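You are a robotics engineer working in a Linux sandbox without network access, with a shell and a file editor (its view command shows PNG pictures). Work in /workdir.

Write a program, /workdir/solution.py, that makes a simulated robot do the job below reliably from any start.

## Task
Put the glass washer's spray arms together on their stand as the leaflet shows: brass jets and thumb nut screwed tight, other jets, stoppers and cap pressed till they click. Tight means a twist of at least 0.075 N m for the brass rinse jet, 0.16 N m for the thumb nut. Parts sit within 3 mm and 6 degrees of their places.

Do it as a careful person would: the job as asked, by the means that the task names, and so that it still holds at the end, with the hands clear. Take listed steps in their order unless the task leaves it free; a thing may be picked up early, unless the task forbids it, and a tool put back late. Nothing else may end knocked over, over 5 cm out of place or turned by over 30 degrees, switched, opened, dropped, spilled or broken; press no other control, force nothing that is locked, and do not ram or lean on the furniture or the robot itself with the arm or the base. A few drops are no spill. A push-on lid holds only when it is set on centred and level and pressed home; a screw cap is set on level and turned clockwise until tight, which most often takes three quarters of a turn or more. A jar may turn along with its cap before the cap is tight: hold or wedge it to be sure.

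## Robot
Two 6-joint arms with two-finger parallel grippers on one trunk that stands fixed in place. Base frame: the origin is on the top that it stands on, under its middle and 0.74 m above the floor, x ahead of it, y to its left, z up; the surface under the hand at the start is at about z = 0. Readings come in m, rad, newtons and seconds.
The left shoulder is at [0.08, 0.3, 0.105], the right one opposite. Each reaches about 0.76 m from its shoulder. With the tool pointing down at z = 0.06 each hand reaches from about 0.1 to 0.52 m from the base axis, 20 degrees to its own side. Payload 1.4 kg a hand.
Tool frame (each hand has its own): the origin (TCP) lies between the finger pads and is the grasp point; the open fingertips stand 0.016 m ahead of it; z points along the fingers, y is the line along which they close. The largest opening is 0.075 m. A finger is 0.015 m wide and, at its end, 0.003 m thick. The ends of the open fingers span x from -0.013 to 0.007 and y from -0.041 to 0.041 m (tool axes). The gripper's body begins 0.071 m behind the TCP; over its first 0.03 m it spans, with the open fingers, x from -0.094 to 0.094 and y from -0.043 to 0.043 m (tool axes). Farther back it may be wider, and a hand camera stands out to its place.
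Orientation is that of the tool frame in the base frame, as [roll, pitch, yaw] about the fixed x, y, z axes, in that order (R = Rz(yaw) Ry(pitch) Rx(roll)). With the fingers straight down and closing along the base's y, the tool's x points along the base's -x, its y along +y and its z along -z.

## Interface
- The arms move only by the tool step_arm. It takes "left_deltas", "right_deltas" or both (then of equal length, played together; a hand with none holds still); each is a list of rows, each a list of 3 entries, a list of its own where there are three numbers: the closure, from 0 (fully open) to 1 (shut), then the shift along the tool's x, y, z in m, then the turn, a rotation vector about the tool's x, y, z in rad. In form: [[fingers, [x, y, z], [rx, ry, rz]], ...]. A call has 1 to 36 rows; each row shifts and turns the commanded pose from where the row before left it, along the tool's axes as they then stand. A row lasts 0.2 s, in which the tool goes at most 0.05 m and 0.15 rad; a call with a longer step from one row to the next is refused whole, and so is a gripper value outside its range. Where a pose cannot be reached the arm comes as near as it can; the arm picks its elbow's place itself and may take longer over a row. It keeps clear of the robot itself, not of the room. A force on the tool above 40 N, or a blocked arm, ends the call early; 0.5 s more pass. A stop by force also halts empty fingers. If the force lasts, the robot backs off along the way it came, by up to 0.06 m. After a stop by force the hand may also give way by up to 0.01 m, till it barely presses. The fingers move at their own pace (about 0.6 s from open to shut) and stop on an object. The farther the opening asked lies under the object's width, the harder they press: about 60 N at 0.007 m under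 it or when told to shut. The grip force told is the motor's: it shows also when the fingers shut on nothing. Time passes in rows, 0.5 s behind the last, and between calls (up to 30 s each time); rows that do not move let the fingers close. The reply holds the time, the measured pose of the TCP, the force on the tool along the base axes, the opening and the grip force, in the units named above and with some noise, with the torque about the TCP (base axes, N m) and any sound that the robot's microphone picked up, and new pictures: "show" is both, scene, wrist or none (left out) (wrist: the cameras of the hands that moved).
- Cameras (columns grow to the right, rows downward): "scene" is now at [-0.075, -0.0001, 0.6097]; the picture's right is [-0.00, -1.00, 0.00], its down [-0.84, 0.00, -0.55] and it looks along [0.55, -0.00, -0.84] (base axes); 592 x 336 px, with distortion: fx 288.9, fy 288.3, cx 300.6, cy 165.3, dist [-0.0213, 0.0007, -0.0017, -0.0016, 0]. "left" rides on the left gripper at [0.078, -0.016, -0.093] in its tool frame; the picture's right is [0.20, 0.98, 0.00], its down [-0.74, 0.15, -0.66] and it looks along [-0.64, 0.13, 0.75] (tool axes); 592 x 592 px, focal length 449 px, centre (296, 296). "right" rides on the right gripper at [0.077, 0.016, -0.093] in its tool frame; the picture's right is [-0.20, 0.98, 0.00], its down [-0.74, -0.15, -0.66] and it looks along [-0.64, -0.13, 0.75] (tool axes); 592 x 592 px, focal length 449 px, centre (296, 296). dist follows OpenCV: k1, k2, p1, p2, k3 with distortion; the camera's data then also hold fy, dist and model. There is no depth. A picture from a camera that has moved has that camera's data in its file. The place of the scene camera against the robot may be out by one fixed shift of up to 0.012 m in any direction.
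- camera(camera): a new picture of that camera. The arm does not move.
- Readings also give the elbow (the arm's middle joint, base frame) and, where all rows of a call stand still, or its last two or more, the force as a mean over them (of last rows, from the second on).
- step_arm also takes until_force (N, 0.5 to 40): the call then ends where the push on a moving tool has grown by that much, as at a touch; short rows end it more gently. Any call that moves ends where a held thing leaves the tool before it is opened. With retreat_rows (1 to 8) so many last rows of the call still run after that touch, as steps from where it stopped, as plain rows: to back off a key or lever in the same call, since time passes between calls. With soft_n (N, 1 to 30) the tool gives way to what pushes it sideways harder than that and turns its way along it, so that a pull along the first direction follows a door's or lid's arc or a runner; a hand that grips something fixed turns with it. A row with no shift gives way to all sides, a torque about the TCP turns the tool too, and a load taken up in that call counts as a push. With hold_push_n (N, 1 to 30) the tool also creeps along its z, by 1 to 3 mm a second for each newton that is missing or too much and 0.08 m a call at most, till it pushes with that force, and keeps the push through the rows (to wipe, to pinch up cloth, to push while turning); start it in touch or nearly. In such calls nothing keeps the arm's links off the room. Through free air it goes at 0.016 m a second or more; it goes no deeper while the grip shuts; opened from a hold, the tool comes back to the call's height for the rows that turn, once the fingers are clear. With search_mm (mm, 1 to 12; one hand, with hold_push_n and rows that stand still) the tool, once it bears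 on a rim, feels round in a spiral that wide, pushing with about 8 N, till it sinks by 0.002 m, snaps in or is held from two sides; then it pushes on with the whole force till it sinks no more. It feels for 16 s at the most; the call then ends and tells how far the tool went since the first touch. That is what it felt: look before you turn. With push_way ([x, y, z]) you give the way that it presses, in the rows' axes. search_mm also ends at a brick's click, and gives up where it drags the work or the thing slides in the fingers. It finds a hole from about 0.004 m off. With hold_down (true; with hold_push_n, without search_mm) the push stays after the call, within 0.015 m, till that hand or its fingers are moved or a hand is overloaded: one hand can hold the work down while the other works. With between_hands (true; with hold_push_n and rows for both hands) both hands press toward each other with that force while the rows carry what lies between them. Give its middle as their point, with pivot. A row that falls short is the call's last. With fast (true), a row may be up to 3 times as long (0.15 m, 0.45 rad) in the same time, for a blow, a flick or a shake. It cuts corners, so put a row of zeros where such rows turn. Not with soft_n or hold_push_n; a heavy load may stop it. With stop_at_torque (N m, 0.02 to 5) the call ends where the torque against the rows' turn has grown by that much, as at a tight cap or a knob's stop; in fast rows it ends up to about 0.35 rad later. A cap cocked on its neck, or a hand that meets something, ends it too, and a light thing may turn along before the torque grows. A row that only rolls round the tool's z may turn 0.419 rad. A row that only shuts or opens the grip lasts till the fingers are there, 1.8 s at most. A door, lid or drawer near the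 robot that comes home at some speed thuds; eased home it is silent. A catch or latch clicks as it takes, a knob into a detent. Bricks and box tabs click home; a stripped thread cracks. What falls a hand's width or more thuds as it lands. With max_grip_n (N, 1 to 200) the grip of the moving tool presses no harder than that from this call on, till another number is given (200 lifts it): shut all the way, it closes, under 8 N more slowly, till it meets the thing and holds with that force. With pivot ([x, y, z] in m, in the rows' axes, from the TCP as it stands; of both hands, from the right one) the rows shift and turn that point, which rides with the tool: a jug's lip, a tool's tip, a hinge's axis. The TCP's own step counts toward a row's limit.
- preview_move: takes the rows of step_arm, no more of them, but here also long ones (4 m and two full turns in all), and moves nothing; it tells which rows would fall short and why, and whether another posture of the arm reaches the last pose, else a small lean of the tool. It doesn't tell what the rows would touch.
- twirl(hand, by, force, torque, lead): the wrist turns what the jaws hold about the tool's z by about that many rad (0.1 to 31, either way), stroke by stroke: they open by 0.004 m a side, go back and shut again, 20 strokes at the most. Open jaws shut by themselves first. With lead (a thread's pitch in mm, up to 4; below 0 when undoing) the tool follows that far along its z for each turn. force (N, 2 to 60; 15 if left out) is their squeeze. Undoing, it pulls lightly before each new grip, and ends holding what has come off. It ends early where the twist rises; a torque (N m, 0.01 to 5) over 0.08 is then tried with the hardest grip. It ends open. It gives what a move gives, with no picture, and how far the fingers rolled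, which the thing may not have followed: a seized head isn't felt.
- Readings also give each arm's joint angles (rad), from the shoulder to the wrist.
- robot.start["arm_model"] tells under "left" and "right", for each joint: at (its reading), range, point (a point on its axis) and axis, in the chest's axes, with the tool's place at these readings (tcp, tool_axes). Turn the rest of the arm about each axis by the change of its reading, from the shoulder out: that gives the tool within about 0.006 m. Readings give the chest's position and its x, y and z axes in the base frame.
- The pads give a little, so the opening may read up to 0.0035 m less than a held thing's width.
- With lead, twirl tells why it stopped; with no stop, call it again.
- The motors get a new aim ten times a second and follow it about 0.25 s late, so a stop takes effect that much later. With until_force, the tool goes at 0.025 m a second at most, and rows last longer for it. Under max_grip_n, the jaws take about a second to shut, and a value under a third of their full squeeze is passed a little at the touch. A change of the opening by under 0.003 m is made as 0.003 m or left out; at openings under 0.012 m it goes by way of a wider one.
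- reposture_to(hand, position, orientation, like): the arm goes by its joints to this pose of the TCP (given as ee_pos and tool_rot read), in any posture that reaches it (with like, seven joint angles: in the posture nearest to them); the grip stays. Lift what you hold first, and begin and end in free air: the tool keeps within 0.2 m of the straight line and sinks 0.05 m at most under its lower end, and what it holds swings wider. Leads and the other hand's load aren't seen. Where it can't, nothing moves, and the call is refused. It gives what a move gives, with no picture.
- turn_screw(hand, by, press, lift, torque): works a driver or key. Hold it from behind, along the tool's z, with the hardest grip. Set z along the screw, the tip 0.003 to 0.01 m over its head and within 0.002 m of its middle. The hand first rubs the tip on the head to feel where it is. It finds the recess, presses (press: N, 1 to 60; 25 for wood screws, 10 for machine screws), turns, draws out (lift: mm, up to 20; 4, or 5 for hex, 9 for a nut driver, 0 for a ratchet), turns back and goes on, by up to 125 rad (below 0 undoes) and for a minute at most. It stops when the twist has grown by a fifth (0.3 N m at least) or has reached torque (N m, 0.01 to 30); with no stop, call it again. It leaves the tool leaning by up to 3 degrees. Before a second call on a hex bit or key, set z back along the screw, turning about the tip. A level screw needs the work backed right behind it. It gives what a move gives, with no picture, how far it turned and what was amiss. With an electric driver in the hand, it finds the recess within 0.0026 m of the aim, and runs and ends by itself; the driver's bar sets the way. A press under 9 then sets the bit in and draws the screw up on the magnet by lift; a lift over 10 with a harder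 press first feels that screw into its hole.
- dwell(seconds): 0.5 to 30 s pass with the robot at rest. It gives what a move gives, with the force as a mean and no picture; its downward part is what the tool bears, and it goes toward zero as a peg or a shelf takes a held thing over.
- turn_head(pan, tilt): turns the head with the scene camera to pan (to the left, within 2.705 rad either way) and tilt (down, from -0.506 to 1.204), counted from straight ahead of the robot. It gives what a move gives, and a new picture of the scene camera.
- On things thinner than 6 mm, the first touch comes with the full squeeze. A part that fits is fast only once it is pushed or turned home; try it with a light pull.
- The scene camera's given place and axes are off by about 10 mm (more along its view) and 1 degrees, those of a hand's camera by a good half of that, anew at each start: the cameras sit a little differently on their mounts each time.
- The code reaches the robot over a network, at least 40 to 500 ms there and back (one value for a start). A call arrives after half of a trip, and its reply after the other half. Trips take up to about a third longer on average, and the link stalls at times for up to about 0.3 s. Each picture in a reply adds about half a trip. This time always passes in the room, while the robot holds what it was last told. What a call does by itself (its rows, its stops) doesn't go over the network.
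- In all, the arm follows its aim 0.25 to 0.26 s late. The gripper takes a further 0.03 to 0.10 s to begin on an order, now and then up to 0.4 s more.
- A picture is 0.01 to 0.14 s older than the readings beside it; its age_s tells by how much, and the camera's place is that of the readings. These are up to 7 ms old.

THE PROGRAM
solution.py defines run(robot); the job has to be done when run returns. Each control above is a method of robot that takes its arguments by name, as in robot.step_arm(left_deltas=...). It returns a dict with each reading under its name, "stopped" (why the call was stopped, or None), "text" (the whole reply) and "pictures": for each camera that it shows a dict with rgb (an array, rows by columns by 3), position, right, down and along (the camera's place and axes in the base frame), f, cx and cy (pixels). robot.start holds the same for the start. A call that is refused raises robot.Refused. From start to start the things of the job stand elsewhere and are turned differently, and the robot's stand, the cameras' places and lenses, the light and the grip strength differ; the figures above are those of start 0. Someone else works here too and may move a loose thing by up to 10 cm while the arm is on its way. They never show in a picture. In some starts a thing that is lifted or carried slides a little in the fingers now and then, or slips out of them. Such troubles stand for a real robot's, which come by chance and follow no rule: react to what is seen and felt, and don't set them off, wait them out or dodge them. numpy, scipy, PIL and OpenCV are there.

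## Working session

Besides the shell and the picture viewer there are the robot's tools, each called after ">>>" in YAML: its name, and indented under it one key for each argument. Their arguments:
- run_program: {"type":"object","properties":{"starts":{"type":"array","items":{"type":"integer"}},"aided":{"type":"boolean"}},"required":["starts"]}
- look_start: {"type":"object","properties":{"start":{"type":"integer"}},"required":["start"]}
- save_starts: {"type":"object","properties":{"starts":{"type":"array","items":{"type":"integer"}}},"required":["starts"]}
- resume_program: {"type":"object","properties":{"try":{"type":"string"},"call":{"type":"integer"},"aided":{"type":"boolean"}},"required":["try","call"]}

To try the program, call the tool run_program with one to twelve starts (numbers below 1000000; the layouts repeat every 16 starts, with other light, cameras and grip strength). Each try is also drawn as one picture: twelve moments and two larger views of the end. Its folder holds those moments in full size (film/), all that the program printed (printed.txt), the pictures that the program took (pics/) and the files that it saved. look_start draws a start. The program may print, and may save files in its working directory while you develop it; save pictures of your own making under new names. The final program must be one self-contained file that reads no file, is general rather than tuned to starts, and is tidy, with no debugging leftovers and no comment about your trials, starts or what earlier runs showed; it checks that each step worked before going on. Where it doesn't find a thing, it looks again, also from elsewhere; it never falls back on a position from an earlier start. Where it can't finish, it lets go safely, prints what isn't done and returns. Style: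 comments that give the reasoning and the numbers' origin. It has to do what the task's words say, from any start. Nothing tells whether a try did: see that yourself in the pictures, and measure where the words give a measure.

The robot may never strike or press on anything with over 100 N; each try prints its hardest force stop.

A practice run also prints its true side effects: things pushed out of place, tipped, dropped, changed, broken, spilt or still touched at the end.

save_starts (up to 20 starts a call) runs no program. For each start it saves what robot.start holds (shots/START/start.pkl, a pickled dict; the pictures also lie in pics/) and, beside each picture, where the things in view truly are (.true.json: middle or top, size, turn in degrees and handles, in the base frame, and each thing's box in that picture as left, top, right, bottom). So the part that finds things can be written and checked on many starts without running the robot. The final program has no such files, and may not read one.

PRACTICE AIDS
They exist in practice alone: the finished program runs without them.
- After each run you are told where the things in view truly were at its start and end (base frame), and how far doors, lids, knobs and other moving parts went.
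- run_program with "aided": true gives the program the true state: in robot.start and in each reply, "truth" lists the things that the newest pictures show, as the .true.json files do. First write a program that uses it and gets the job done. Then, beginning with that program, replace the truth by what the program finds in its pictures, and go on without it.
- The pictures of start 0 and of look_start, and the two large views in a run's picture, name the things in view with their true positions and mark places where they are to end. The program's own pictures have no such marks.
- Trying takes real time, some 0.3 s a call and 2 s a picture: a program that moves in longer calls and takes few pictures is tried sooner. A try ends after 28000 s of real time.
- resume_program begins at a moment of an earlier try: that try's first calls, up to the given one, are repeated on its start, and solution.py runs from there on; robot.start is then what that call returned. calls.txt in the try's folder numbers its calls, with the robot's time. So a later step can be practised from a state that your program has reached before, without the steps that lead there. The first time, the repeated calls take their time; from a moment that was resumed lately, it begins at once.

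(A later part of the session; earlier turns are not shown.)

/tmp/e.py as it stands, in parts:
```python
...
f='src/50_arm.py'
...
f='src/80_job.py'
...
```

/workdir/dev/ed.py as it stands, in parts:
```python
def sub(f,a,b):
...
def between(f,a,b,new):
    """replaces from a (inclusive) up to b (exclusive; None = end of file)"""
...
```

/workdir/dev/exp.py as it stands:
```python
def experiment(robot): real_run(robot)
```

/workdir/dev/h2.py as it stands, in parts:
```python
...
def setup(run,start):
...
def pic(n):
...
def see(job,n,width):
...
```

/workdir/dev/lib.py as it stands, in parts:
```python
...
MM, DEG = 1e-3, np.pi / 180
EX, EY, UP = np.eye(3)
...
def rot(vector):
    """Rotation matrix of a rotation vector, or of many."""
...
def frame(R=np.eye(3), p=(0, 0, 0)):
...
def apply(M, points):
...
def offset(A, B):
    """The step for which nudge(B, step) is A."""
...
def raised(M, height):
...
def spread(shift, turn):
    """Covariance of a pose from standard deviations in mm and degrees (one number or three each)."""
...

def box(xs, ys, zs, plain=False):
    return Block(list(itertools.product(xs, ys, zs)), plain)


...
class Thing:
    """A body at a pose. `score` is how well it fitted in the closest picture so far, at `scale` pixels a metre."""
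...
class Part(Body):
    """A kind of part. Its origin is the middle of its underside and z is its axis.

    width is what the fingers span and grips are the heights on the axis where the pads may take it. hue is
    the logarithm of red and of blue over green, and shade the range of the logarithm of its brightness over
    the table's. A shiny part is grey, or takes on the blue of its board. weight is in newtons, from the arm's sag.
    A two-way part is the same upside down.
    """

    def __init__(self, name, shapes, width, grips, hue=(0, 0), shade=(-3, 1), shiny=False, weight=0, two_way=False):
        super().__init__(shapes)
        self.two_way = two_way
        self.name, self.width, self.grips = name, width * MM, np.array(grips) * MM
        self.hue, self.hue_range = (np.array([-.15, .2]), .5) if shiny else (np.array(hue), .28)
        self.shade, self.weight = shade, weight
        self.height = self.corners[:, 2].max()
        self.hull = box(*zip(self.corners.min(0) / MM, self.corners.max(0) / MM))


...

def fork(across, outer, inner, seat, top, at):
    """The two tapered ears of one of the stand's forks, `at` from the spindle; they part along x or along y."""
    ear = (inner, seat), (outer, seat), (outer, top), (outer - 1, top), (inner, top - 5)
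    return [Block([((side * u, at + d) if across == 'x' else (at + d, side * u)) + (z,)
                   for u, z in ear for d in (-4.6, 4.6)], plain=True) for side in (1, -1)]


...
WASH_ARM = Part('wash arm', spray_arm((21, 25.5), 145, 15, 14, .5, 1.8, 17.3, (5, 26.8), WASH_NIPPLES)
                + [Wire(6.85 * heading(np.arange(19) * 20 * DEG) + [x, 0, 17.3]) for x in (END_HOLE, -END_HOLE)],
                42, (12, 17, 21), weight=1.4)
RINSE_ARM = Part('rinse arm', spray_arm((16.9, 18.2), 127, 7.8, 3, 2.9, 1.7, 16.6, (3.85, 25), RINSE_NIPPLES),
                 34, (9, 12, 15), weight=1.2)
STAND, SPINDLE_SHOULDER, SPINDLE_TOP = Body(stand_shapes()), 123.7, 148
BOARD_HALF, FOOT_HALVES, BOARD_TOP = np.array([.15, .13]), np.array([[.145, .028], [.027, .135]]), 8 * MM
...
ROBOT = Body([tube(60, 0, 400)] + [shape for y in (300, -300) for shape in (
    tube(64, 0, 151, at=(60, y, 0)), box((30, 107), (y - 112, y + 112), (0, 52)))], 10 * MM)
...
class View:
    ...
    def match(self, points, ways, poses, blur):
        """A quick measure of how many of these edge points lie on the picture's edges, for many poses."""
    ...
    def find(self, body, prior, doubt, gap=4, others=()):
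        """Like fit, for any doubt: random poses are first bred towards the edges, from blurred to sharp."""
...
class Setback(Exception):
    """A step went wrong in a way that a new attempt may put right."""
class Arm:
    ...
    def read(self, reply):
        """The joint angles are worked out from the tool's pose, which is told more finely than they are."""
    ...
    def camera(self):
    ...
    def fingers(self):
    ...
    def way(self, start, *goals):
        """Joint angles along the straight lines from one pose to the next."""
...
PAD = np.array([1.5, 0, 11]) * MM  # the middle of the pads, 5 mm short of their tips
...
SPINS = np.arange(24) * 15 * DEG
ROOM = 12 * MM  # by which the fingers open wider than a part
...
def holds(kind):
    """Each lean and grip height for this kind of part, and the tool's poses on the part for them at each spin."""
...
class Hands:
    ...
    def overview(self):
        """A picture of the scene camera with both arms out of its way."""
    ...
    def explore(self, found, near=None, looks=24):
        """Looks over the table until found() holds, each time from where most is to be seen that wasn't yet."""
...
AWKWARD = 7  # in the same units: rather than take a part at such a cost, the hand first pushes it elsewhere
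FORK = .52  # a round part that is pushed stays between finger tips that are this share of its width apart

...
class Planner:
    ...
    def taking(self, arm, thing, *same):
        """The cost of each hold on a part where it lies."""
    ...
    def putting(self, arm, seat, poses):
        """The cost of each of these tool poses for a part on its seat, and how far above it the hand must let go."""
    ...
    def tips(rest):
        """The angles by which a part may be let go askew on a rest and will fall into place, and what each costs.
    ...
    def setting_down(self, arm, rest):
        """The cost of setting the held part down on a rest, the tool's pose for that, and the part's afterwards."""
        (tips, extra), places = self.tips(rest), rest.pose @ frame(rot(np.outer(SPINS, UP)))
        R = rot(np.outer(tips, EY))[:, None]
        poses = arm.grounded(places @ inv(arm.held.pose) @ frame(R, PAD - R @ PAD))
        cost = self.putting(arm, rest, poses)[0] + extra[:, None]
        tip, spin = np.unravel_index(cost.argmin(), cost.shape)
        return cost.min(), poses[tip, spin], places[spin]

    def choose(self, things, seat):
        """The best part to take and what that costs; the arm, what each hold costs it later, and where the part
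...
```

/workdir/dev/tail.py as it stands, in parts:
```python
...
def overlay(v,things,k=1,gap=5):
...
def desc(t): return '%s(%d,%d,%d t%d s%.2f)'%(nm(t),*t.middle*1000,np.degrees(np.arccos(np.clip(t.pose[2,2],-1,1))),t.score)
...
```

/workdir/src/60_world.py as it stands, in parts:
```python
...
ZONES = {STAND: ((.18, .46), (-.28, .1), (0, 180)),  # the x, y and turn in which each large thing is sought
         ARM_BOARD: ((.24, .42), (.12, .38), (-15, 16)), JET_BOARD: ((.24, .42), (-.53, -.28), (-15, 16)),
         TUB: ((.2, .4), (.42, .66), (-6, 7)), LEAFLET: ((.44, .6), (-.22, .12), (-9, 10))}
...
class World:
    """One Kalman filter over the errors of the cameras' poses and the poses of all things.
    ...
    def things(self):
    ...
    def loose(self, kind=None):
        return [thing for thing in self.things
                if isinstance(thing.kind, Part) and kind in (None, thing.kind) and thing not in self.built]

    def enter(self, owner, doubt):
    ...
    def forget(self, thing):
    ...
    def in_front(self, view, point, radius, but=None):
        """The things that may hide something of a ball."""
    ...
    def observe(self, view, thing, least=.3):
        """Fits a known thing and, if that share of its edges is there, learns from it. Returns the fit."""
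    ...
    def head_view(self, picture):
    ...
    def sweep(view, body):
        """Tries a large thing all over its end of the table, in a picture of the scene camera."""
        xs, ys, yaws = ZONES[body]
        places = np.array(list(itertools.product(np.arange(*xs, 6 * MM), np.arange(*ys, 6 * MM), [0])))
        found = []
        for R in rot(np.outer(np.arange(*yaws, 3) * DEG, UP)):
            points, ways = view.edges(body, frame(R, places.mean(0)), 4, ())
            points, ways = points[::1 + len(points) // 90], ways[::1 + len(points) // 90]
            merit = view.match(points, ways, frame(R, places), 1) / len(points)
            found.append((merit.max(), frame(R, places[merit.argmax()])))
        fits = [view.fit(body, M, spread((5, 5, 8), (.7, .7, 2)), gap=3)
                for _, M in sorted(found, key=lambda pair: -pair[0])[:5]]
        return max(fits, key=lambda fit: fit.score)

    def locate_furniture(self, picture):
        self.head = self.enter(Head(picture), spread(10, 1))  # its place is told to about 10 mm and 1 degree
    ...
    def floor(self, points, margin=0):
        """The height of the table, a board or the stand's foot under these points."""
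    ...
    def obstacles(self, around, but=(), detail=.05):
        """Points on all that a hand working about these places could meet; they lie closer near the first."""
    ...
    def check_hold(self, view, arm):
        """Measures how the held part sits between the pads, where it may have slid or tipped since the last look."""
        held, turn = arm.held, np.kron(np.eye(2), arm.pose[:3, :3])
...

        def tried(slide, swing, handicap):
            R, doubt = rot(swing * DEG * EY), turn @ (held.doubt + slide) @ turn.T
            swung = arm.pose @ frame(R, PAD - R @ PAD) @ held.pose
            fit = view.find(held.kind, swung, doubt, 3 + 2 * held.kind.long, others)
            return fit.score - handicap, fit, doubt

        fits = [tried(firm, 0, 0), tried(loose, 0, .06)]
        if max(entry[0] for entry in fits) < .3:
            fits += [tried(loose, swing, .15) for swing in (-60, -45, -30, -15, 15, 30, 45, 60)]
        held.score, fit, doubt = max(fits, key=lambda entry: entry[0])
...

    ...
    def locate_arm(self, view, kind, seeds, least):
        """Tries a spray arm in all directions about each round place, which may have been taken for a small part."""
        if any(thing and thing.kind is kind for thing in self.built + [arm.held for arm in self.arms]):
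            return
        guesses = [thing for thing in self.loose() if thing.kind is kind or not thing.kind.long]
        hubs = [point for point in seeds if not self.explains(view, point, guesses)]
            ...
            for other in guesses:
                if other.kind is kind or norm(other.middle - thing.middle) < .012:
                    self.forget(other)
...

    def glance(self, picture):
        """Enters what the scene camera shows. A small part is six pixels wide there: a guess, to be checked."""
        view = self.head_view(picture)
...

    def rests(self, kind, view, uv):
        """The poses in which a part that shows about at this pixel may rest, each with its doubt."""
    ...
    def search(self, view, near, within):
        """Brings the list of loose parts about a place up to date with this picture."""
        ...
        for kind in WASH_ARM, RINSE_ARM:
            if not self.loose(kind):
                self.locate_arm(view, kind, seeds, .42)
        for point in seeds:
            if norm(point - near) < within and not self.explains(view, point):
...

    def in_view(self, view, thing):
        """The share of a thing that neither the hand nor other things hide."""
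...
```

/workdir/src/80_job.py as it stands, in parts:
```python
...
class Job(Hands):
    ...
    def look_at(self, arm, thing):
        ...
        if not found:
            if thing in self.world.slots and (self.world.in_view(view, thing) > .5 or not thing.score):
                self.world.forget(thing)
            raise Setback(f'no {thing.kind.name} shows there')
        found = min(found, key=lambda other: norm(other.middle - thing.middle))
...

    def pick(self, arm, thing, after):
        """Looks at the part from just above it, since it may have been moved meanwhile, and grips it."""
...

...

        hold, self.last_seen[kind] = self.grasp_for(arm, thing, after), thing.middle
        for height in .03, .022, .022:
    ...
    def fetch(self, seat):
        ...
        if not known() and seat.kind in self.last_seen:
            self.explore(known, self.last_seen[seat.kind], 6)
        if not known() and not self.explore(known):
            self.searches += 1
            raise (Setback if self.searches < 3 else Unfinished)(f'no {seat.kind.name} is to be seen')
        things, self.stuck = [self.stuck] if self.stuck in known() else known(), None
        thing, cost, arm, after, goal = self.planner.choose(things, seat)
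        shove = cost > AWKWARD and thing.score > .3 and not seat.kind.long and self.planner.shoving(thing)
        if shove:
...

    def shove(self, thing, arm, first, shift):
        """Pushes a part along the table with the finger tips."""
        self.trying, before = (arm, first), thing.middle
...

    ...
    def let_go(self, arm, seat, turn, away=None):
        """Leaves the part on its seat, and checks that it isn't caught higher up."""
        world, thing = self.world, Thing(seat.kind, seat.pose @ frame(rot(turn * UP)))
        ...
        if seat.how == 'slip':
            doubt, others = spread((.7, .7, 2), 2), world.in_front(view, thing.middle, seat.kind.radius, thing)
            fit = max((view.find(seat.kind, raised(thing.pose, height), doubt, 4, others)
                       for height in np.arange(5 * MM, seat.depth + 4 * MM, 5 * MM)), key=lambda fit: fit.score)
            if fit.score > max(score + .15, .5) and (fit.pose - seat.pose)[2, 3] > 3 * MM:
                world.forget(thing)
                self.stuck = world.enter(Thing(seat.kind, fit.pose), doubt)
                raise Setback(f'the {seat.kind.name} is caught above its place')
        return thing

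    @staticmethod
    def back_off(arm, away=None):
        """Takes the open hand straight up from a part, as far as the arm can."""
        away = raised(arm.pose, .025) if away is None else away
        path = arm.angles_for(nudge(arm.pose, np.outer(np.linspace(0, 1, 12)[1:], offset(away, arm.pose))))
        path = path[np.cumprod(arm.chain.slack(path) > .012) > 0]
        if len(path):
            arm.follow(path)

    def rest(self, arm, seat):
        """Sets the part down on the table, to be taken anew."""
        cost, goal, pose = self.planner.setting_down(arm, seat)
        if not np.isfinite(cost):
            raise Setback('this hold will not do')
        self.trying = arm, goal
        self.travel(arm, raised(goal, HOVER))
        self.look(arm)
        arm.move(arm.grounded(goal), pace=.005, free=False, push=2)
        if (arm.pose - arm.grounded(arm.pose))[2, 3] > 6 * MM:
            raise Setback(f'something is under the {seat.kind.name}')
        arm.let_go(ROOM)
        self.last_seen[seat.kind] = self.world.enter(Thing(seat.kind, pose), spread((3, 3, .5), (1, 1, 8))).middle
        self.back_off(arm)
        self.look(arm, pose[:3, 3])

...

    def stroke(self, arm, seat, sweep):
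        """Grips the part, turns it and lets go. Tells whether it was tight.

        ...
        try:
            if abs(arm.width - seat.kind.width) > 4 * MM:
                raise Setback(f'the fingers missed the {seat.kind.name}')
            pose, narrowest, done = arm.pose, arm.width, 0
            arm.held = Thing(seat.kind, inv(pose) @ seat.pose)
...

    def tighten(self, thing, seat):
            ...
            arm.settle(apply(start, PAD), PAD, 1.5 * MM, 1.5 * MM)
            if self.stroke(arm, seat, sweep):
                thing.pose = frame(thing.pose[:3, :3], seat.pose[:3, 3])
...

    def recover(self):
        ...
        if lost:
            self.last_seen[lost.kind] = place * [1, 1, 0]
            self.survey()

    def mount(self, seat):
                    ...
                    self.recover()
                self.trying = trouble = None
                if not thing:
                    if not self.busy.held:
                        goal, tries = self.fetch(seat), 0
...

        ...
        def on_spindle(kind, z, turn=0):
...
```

View /workdir/tmp/m.jpg

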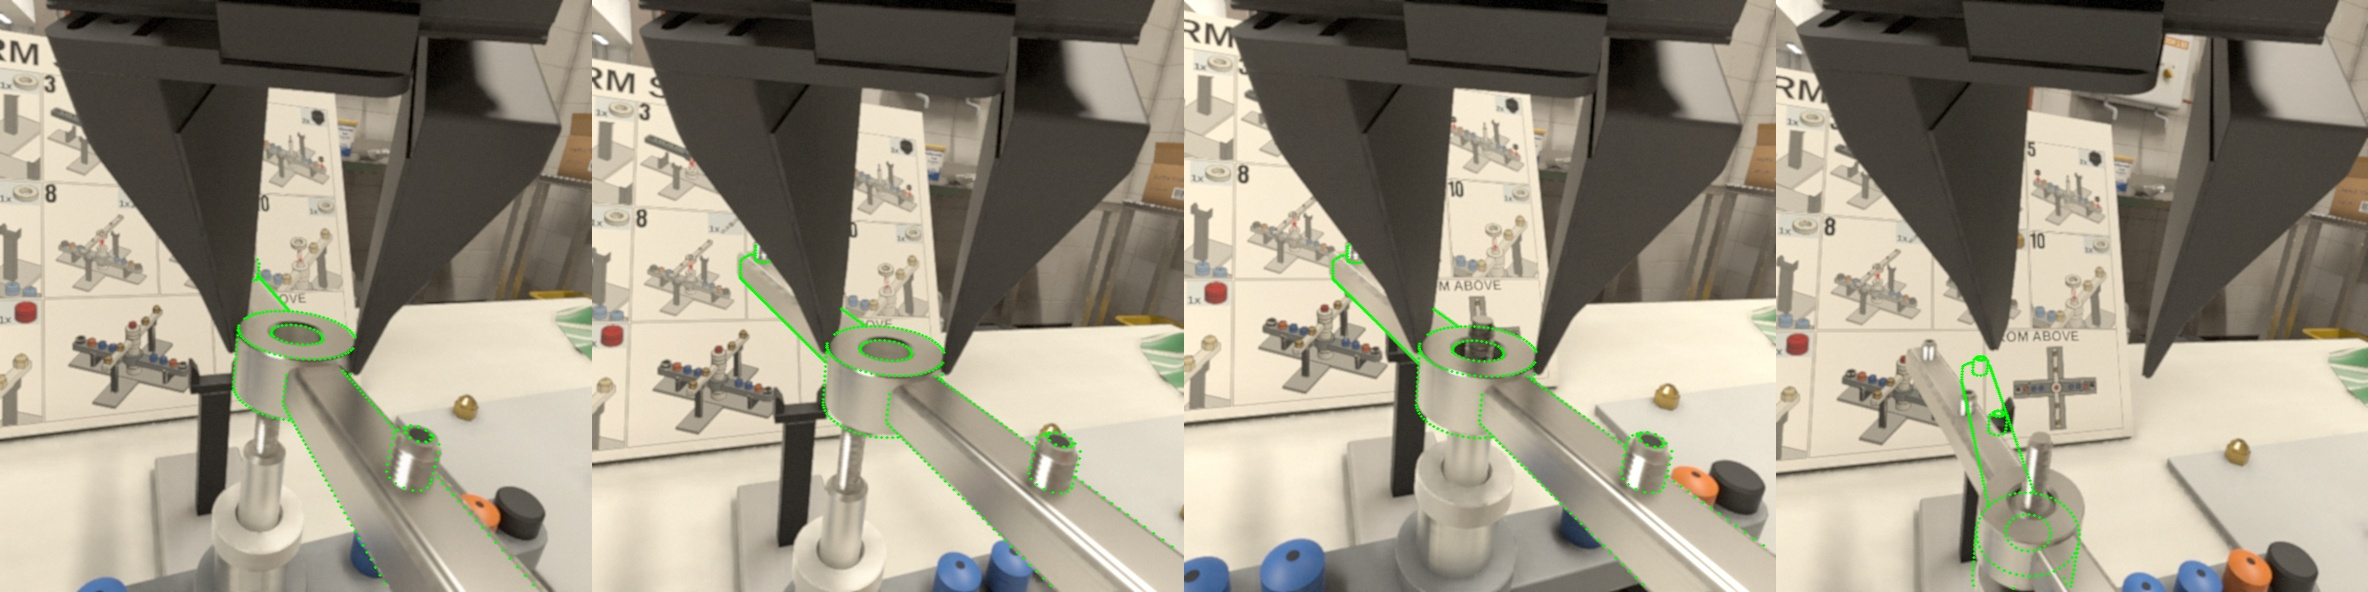

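```bash
cd /workdir; cp -r src tmp/src_final2; python3 - <<'E'
exec(open('dev/ed.py').read())
G,T,V,A,W,H,P,J=['src/'+n+'.py' for n in '10_geometry 20_things 30_vision 50_arm 60_world 70_hands 75_plan 80_job'.split()]
sub(G,'''def box(xs, ys, zs, plain=False):
''','''class Moved:
    """A shape at another pose."""

    def __init__(self, shape, pose):
        self.shape, self.pose, self.back, self.corners = shape, pose, inv(pose), apply(pose, shape.corners)

    def edges(self, eye, step):
        points, ways = self.shape.edges(apply(self.back, eye), step)
        return apply(self.pose, points), ways @ self.back[:3, :3]

    def hides(self, points, rays):
        return self.shape.hides(apply(self.back, points), rays @ self.pose[:3, :3])

    def dots(self, step):
        return apply(self.pose, self.shape.dots(step))


def box(xs, ys, zs, plain=False):
''')
sub(T,'''    A two-way part is the same upside down.
    """
''','''    A two-way part is the same upside down. An arm that has fallen on its side is a kind of its own, since it takes
    quite another grip; `proper` is the kind that it really is.
    """
''')
sub(T,"        self.two_way = two_way\n","        self.two_way, self.proper, self.fallen = two_way, self, False\n")
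sub(T,'''def fork(across,''','''def on_side(arm):
    """The arm on the rim of its hub with its underside towards +y, to be held by the hub's faces above the bore."""
    radius, height = arm.shapes[0].profile.max(0)
    pose = frame(rot(np.pi / 2 * EX), (0, height / 2, radius))
    kind = Part(arm.name, [Moved(shape, pose) for shape in arm.shapes], height / MM,
                2 * radius / MM - np.array([7, 5]), weight=arm.weight)
    kind.proper, kind.fallen = arm, True
    return kind


def fork(across,''')
sub(T,'''STAND, SPINDLE_SHOULDER, SPINDLE_TOP =''','''ON_SIDE = {arm: on_side(arm) for arm in (WASH_ARM, RINSE_ARM)}
STAND, SPINDLE_SHOULDER, SPINDLE_TOP =''')

sub(W,'''        return [thing for thing in self.things
                if isinstance(thing.kind, Part) and kind in (None, thing.kind) and thing not in self.built]
''','''        return [thing for thing in self.things if isinstance(thing.kind, Part) and thing not in self.built
                and kind in (None, thing.kind, thing.kind.proper)]
''')
sub(W,'''        def tried(slide, swing, handicap):
''','''        def tried(slide, swing, handicap, spin=0):
''')
sub(W,"frame(R, PAD - R @ PAD) @ held.pose\n","frame(R, PAD - R @ PAD) @ held.pose @ frame(rot(spin * DEG * UP))\n")
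sub(W,'''        if max(entry[0] for entry in fits) < .3:
''','''        if held.kind.long and max(entry[0] for entry in fits) < .48:  # an arm's round hub can roll between the pads
            rolling = spread((1.5, .2, 1.5), (.5, 2, .5)) + np.outer(*[np.r_[0, 0, 0, held.pose[:3, 2]] * 3 * DEG] * 2)
            fits += [tried(rolling, 0, .05, spin) for spin in range(-24, 25, 8)]
        if max(entry[0] for entry in fits) < .3:
''')
sub(W,"if any(thing and thing.kind is kind for thing in self.built","if any(thing and thing.kind.proper is kind for thing in self.built")
sub(W,"if thing.kind is kind or not thing.kind.long]","if thing.kind.proper is kind or not thing.kind.long]")
sub(W,"if other.kind is kind or norm(other.middle - thing.middle) < .012:","if other.kind.proper is kind or norm(other.middle - thing.middle) < .012:")
sub(W,'''    def glance(self, picture):
''','''    def locate_fallen(self, picture, kind, near):
        """Tries an arm on its side all about the place where it fell, in a picture of the scene camera."""
        view, doubt = self.head_view(picture), spread((5, 5, 5), (4, 4, 2))
        places = np.mgrid[-.15:.15:6 * MM, -.15:.15:6 * MM, :1].reshape(3, -1).T + near * [1, 1, 0]
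        places[:, 2] = self.floor(places)
        fits = [view.fit(kind, M, doubt, reaches=(3, 2, 2), gap=2)
                for M in self.likeliest(view, kind, places, np.arange(0, 360, 3) * DEG)[:16]]
        best = max(fits, key=lambda fit: fit.score)
        if best.score > .3:
            self.observe(view, self.enter(Thing(kind, best.pose), doubt))

    def refit_fallen(self, view, thing):
        """Only a close picture tells to which side the nipples of a fallen arm point."""
        doubt, others = spread((6, 6, 4), (4, 4, 2)), self.in_front(view, thing.middle, thing.kind.radius, thing)
        best = max((view.find(thing.kind, thing.pose @ frame(rot(turn * UP), x * EX), doubt, 5, others)
                    for turn in (0, np.pi) for x in (-.012, 0, .012)), key=lambda fit: fit.score)
        if best.score > view.fits[thing].score + .04:
            self.forget(thing)
            thing = self.enter(Thing(thing.kind, best.pose), doubt)
            view.fits[thing] = self.observe(view, thing)

    def glance(self, picture):
''')
between(W,'''    @staticmethod
    def sweep(view, body):''','''        return max(fits, key=lambda fit: fit.score)

    def locate_furniture''','''    @staticmethod
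    def likeliest(view, body, places, yaws):
        """For each of these turns the pose at one of these places that matches best; the best of all first."""
        found = []
        for R in rot(np.outer(yaws, UP)):
            points, ways = view.edges(body, frame(R, places.mean(0)), 4, ())
            points, ways = points[::1 + len(points) // 90], ways[::1 + len(points) // 90]
            merit = view.match(points, ways, frame(R, places), 1) / max(len(points), 1)
            found.append((merit.max(), frame(R, places[merit.argmax()])))
        return [M for _, M in sorted(found, key=lambda pair: -pair[0])]

    @staticmethod
    def sweep(view, body):
        """Tries a large thing all over its end of the table, in a picture of the scene camera."""
        xs, ys, yaws = ZONES[body]
        places = np.array(list(itertools.product(np.arange(*xs, 6 * MM), np.arange(*ys, 6 * MM), [0])))
        fits = [view.fit(body, M, spread((5, 5, 8), (.7, .7, 2)), gap=3)
                for M in World.likeliest(view, body, places, np.arange(*yaws, 3) * DEG)[:5]]
''')
sub(W,'''            if not self.loose(kind):
                self.locate_arm(view, kind, seeds, .42)
''','''            for thing in self.loose(ON_SIDE[kind]):
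                if thing in view.fits:
                    self.refit_fallen(view, thing)
            if all(thing.kind.fallen and not (thing in view.fits and view.fits[thing].score > .42)
                   for thing in self.loose(kind)):
                self.locate_arm(view, kind, seeds, .42)
''')

sub(P,'''FORK = .52 ''','''TOPPLE = 35 * DEG  # an arm on the rim of its hub falls over from a lean of 26 to 28 degrees on
FORK = .52 ''')
sub(P,'''        (tips, extra), places = self.tips(rest), rest.pose @ frame(rot(np.outer(SPINS, UP)))
''','''        (tips, extra), kind = self.tips(rest), rest.kind
        places = rest.pose @ frame(rot(np.outer(SPINS, UP)) @ rot(-TOPPLE * kind.fallen * EX))
''')
sub(P,'''        cost = self.putting(arm, rest, poses)[0] + extra[:, None]
''','''        cost = self.putting(arm, rest, poses)[0] + extra[:, None]
        if kind.long:  # its ends reach beyond the bare spot
            about = cKDTree(np.vstack([self.world.obstacles(rest.pose[:3, 3], detail=0), ROBOT.dots]))
            cost = cost + 6 * np.maximum(0, 1 - about.query(apply(places, kind.few_dots))[0].min(1) / .05) ** 2
''')

sub(J,"hold, self.last_seen[kind] = self.grasp_for","hold, self.last_seen[kind.proper] = self.grasp_for")
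sub(J,"self.last_seen[lost.kind] = place","self.last_seen[lost.kind.proper] = place")
sub(J,'''            if thing in self.world.slots and (self.world.in_view(view, thing) > .5 or not thing.score):
''','''            captive = thing.kind.long and self.on_spindle(thing.pose)
            if thing in self.world.slots and not captive and (self.world.in_view(view, thing) > .5 or not thing.score):
''')
sub(J,'''            self.explore(known, self.last_seen[seat.kind], 6)
''','''            self.explore(known, self.last_seen[seat.kind], 6)
            if not known() and seat.kind.long and self.searches < 2:
                self.searches += 1
                self.world.locate_fallen(self.overview(), ON_SIDE[seat.kind], self.last_seen[seat.kind])
''')
sub(J,"(Setback if self.searches < 3 else Unfinished)","(Setback if self.searches < 4 else Unfinished)")
sub(J,'''        thing, cost, arm, after, goal = self.planner.choose(things, seat)
''','''        if things[0].kind.fallen:
            return self.fetch_fallen(things[0])
        thing, cost, arm, after, goal = self.planner.choose(things, seat)
''')
sub(J,'''    def shove(self, thing, arm, first, shift):
''','''    def fetch_fallen(self, thing):
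        """Picks up an arm that lies on its side, with a hand that leans little, and returns a rest for it."""
        after = (holds(thing.kind)[0][:, None] / (30 * DEG)) ** 2
        self.pick(min(self.arms, key=lambda arm: (self.planner.taking(arm, thing) + after).min()), thing, after)
        return self.planner.rests(thing.kind)[0]

    def shove(self, thing, arm, first, shift):
''')
between(J,'''            doubt, others = spread((.7, .7, 2), 2), world.in_front''','''                world.forget(thing)
                self.stuck = world.enter(Thing(seat.kind, fit.pose), doubt)''','''            doubt, others = spread((.7, .7, 2), 2), world.in_front(view, thing.middle, seat.kind.radius, thing)
            poses = list(raised(thing.pose, np.arange(5 * MM, seat.depth + 4 * MM, 5 * MM)))
            if seat.kind.long and score < .45:  # it may lie beside its fork, or on top of the ears, 11 mm up
                poses += [raised(thing.pose @ frame(rot(yaw * DEG * UP)), height)
                          for yaw in range(-35, 36, 7) for height in (0, 11 * MM)]
            fit = max((view.find(seat.kind, M, doubt, 4, others) for M in poses), key=lambda fit: fit.score)
            astray = offset(fit.pose, seat.pose @ frame(rot(turn * UP)))
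            if fit.score > max(score + .15, .36 if seat.kind.long else .5) and (
                    astray[2] > 3.5 * MM or seat.kind.long and abs(astray[5]) > 4 * DEG):
''')
sub(J,"is caught above its place","is caught short of its place")
sub(J,"checks that it isn't caught higher up.","checks that it isn't caught on the way.")
sub(J,'''        """Sets the part down on the table, to be taken anew."""
''','''        """Sets the part down on the table, to be taken anew. A fallen arm is let go askew and topples flat."""
''')
sub(J,'''        arm.let_go(ROOM)
        self.last_seen[seat.kind] = self.world.enter(Thing(seat.kind, pose), spread((3, 3, .5), (1, 1, 8))).middle
        self.back_off(arm)
''','''        self.last_seen[seat.kind.proper] = pose[:3, 3]
        if seat.kind.fallen:  # it leans on the lower finger, which is drawn out along itself
            arm.let_go(2 * ROOM)
            self.back_off(arm, arm.pose @ frame(p=-.05 * UP))
        else:
            arm.let_go(ROOM)
            self.world.enter(Thing(seat.kind, pose), spread((3, 3, .5), (1, 1, 8)))
            self.back_off(arm)
''')
sub(J,"    def stroke(self, arm, seat, sweep):\n","    def stroke(self, arm, thing, seat, sweep):\n")
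sub(J,"if self.stroke(arm, seat, sweep):","if self.stroke(arm, thing, seat, sweep):")
sub(J,'''            if abs(arm.width - seat.kind.width) > 4 * MM:
                raise Setback(f'the fingers missed the {seat.kind.name}')
            pose, narrowest''','''            if arm.width < 10 * MM:  # the bare thread is 8 mm thick
                self.world.forget(thing)
                self.last_seen[seat.kind] = seat.pose[:3, 3] * [1, 1, 0]
                raise Setback(f'the {seat.kind.name} is not on its thread')
            if abs(arm.width - seat.kind.width) > 4 * MM:
                raise Setback(f'the fingers missed the {seat.kind.name}')
            pose, narrowest''')
sub(J,'''                self.trying = trouble = None
                if not thing:
''','''                self.trying = trouble = None
                if thing not in self.world.built:
''')
E
./build.sh; awk 'length>120{print FILENAME":"FNR": "$0}' src/*.py; sed -n '/def mount/,/raise Unfinished/p' src/80_job.py; sed -n '/def let_go/,/return thing/p' src/80_job.py; sed -n '/def likeliest/,/def locate_furniture/p' src/60_world.py
cat > dev/k54.py <<'E'
exec(open('/workdir/dev/h2.py').read())
job,w=setup('042',120)
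for n in sorted(int(f.split('/')[-1][:3]) for f in glob.glob(D+'0[01]*_left.png'))[1:]: a,v=see(job,n,.075)
p=pic(68);w.glance(p);print([desc(t) for t in w.loose() if t.kind.long])
t0=time.time();w.locate_fallen(p,ON_SIDE[WASH_ARM],np.array([.35,.27,0]));print(time.time()-t0)
t=w.loose(WASH_ARM)[0];hv=w.head_view(p);print(desc(t),t.pose[:3,0],t.pose[:3,1],w.observe(hv,t).score)
ims=[cv2.resize(overlay(hv,[(t,(0,255,0),())],4,3)[::-1,::-1][450:1050,550:1150],(592,592))]
for n,wd in (72,.075),(64,.024):
    a,v=see(job,n,wd);print(n,v.fits[t].score if t in v.fits else None);w.search(v,t.middle,.06);t=w.loose(WASH_ARM)[0];print(desc(t),t.kind.fallen,t.pose[:3,0],t.pose[:3,1],v.fits[t].score)
    ims.append(overlay(v,[(t,(0,255,0),a.fingers())]))
cv2.imwrite('/workdir/tmp/m.jpg',np.hstack(ims))
for a in job.arms:
    after=(holds(t.kind)[0][:, None] / (30 * DEG)) ** 2;c=job.planner.taking(a,t)+after;i=np.unravel_index(c.argmin(),c.shape);print(a.hand,c.min(),holds(t.kind)[0][i[0]]/DEG,SPINS[i[1]]/DEG)
a.held=Thing(t.kind,inv(holds(t.kind)[2][i]));w.forget(t);r=job.planner.rests(t.kind)[0];print(job.planner.setting_down(a,r))
E
python3 dev/k54.py
```

```text
    def mount(self, seat):
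        """Gets one part onto this seat, by way of rests if need be. A hold that fails three times is given up."""
        goal, thing, tries, trouble, self.searches = seat, None, 0, None, 0
        for _ in range(50):
            try:
                if trouble:
                    self.recover()
                self.trying = trouble = None
                if thing not in self.world.built:
                    if not self.busy.held:
                        goal, tries = self.fetch(seat), 0
                    tries += 1
                    if tries > 3:
                        goal = self.rest_for(self.busy)
                    thing = getattr(self, goal.how)(self.busy, goal)
                if thing and seat.how == 'screw':
                    self.tighten(thing, seat)
                if thing:
                    self.done.append(seat.kind)
                    return thing
            except (Setback, self.robot.Refused, np.linalg.LinAlgError) as setback:
                print('Trying again:', setback)
                trouble = setback
        raise Unfinished(trouble or f'no hold on the {seat.kind.name} will do')
    def let_go(self, arm, seat, turn, away=None):
        """Leaves the part on its seat, and checks that it isn't caught on the way."""
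        world, thing = self.world, Thing(seat.kind, seat.pose @ frame(rot(turn * UP)))
        if seat.how == 'screw':
            thing.pose = raised(thing.pose, self.short_of(arm, seat))
        arm.let_go(.8 * ROOM)
        world.loosen(world.stand, spread((1, 1, 0), (0, 0, .4)))
        world.attach(thing, seat.host, spread((.3, .3, 1), (.4, .4, .6)))
        self.back_off(arm, away)
        view = self.look(arm)
        score = view.fits[thing].score if thing in view.fits else 0
        if seat.how == 'slip':
            doubt, others = spread((.7, .7, 2), 2), world.in_front(view, thing.middle, seat.kind.radius, thing)
            poses = list(raised(thing.pose, np.arange(5 * MM, seat.depth + 4 * MM, 5 * MM)))
            if seat.kind.long and score < .45:  # it may lie beside its fork, or on top of the ears, 11 mm up
                poses += [raised(thing.pose @ frame(rot(yaw * DEG * UP)), height)
                          for yaw in range(-35, 36, 7) for height in (0, 11 * MM)]
            fit = max((view.find(seat.kind, M, doubt, 4, others) for M in poses), key=lambda fit: fit.score)
            astray = offset(fit.pose, seat.pose @ frame(rot(turn * UP)))
            if fit.score > max(score + .15, .36 if seat.kind.long else .5) and (
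                    astray[2] > 3.5 * MM or seat.kind.long and abs(astray[5]) > 4 * DEG):
                world.forget(thing)
                self.stuck = world.enter(Thing(seat.kind, fit.pose), doubt)
                raise Setback(f'the {seat.kind.name} is caught short of its place')
        return thing
    def likeliest(view, body, places, yaws):
        """For each of these turns the pose at one of these places that matches best; the best of all first."""
        found = []
        for R in rot(np.outer(yaws, UP)):
            points, ways = view.edges(body, frame(R, places.mean(0)), 4, ())
            points, ways = points[::1 + len(points) // 90], ways[::1 + len(points) // 90]
            merit = view.match(points, ways, frame(R, places), 1) / max(len(points), 1)
            found.append((merit.max(), frame(R, places[merit.argmax()])))
        return [M for _, M in sorted(found, key=lambda pair: -pair[0])]

    @staticmethod
    def sweep(view, body):
        """Tries a large thing all over its end of the table, in a picture of the scene camera."""
        xs, ys, yaws = ZONES[body]
        places = np.array(list(itertools.product(np.arange(*xs, 6 * MM), np.arange(*ys, 6 * MM), [0])))
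        fits = [view.fit(body, M, spread((5, 5, 8), (.7, .7, 2)), gap=3)
                for M in World.likeliest(view, body, places, np.arange(*yaws, 3) * DEG)[:5]]
        return max(fits, key=lambda fit: fit.score)

    def locate_furniture(self, picture):
['rinse arm(340,193,19 t0 s0.42)']
7.944681406021118
wash arm(390,251,26 t1 s0.00) [-0.95  0.32  0.02] [-0.32 -0.95  0.01] 0.5775633162910422
72 0.7182648408481109
wash arm(389,251,29 t1 s0.00) True [-0.95  0.32  0.01] [-0.32 -0.95  0.01] 0.7182648408481109
64 0.7716107479210309
wash arm(389,252,29 t1 s0.00) True [-0.95  0.32  0.01] [-0.32 -0.95  0.02] 0.7716107479210309
right 5.844904324838446 50.0 270.0
left 0.0003783048923007293 0.0 180.0
(np.float64(1.8265833714090525), array([[ 0.87,  0.41,  0.29,  0.21],
       [ 0.5 , -0.71, -0.5 ,  0.02],
       [ 0.  ,  0.57, -0.82,  0.04],
       [ 0.  ,  0.  ,  0.  ,  1.  ]]), array([[ 0.87, -0.41, -0.29,  0.22],
       [ 0.5 ,  0.71,  0.5 ,  0.  ],
       [ 0.  , -0.57,  0.82,  0.  ],
       [ 0.  ,  0.  ,  0.  ,  1.  ]]))
```

View /workdir/tmp/m.jpg

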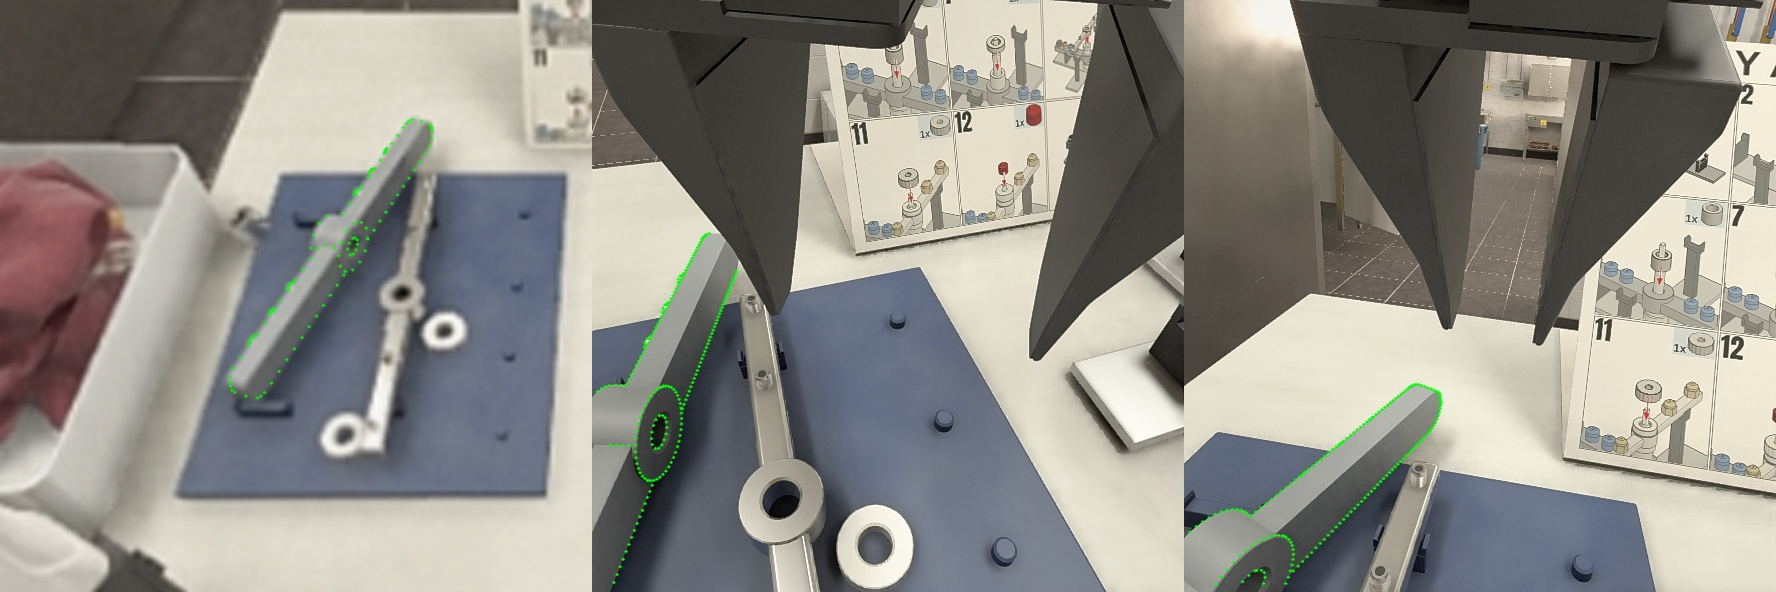

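```bash
cd /workdir; wc -l src/*; cat build.sh; ls tries 2>/dev/null | tail -5; ls
```

```text
   278 src/10_geometry.py
   141 src/20_things.py
   224 src/30_vision.py
    67 src/40_chain.py
   307 src/50_arm.py
   471 src/60_world.py
   168 src/70_hands.py
   210 src/75_plan.py
   449 src/80_job.py
  2315 total
#!/bin/sh
# ./build.sh: lib.py only; ./build.sh dev: solution.py = sections + dev/tail.py + dev/exp.py; ./build.sh final: sections only
cd /workdir; cat src/*.py > dev/lib.py
[ "$1" = final ] && cp dev/lib.py solution.py
[ "$1" = dev ] && cat dev/lib.py dev/tail.py dev/exp.py > solution.py
python3 -m py_compile dev/lib.py solution.py
__pycache__
build.sh
dev
pics
runs
shots
solution.py
src
start0
tmp
```

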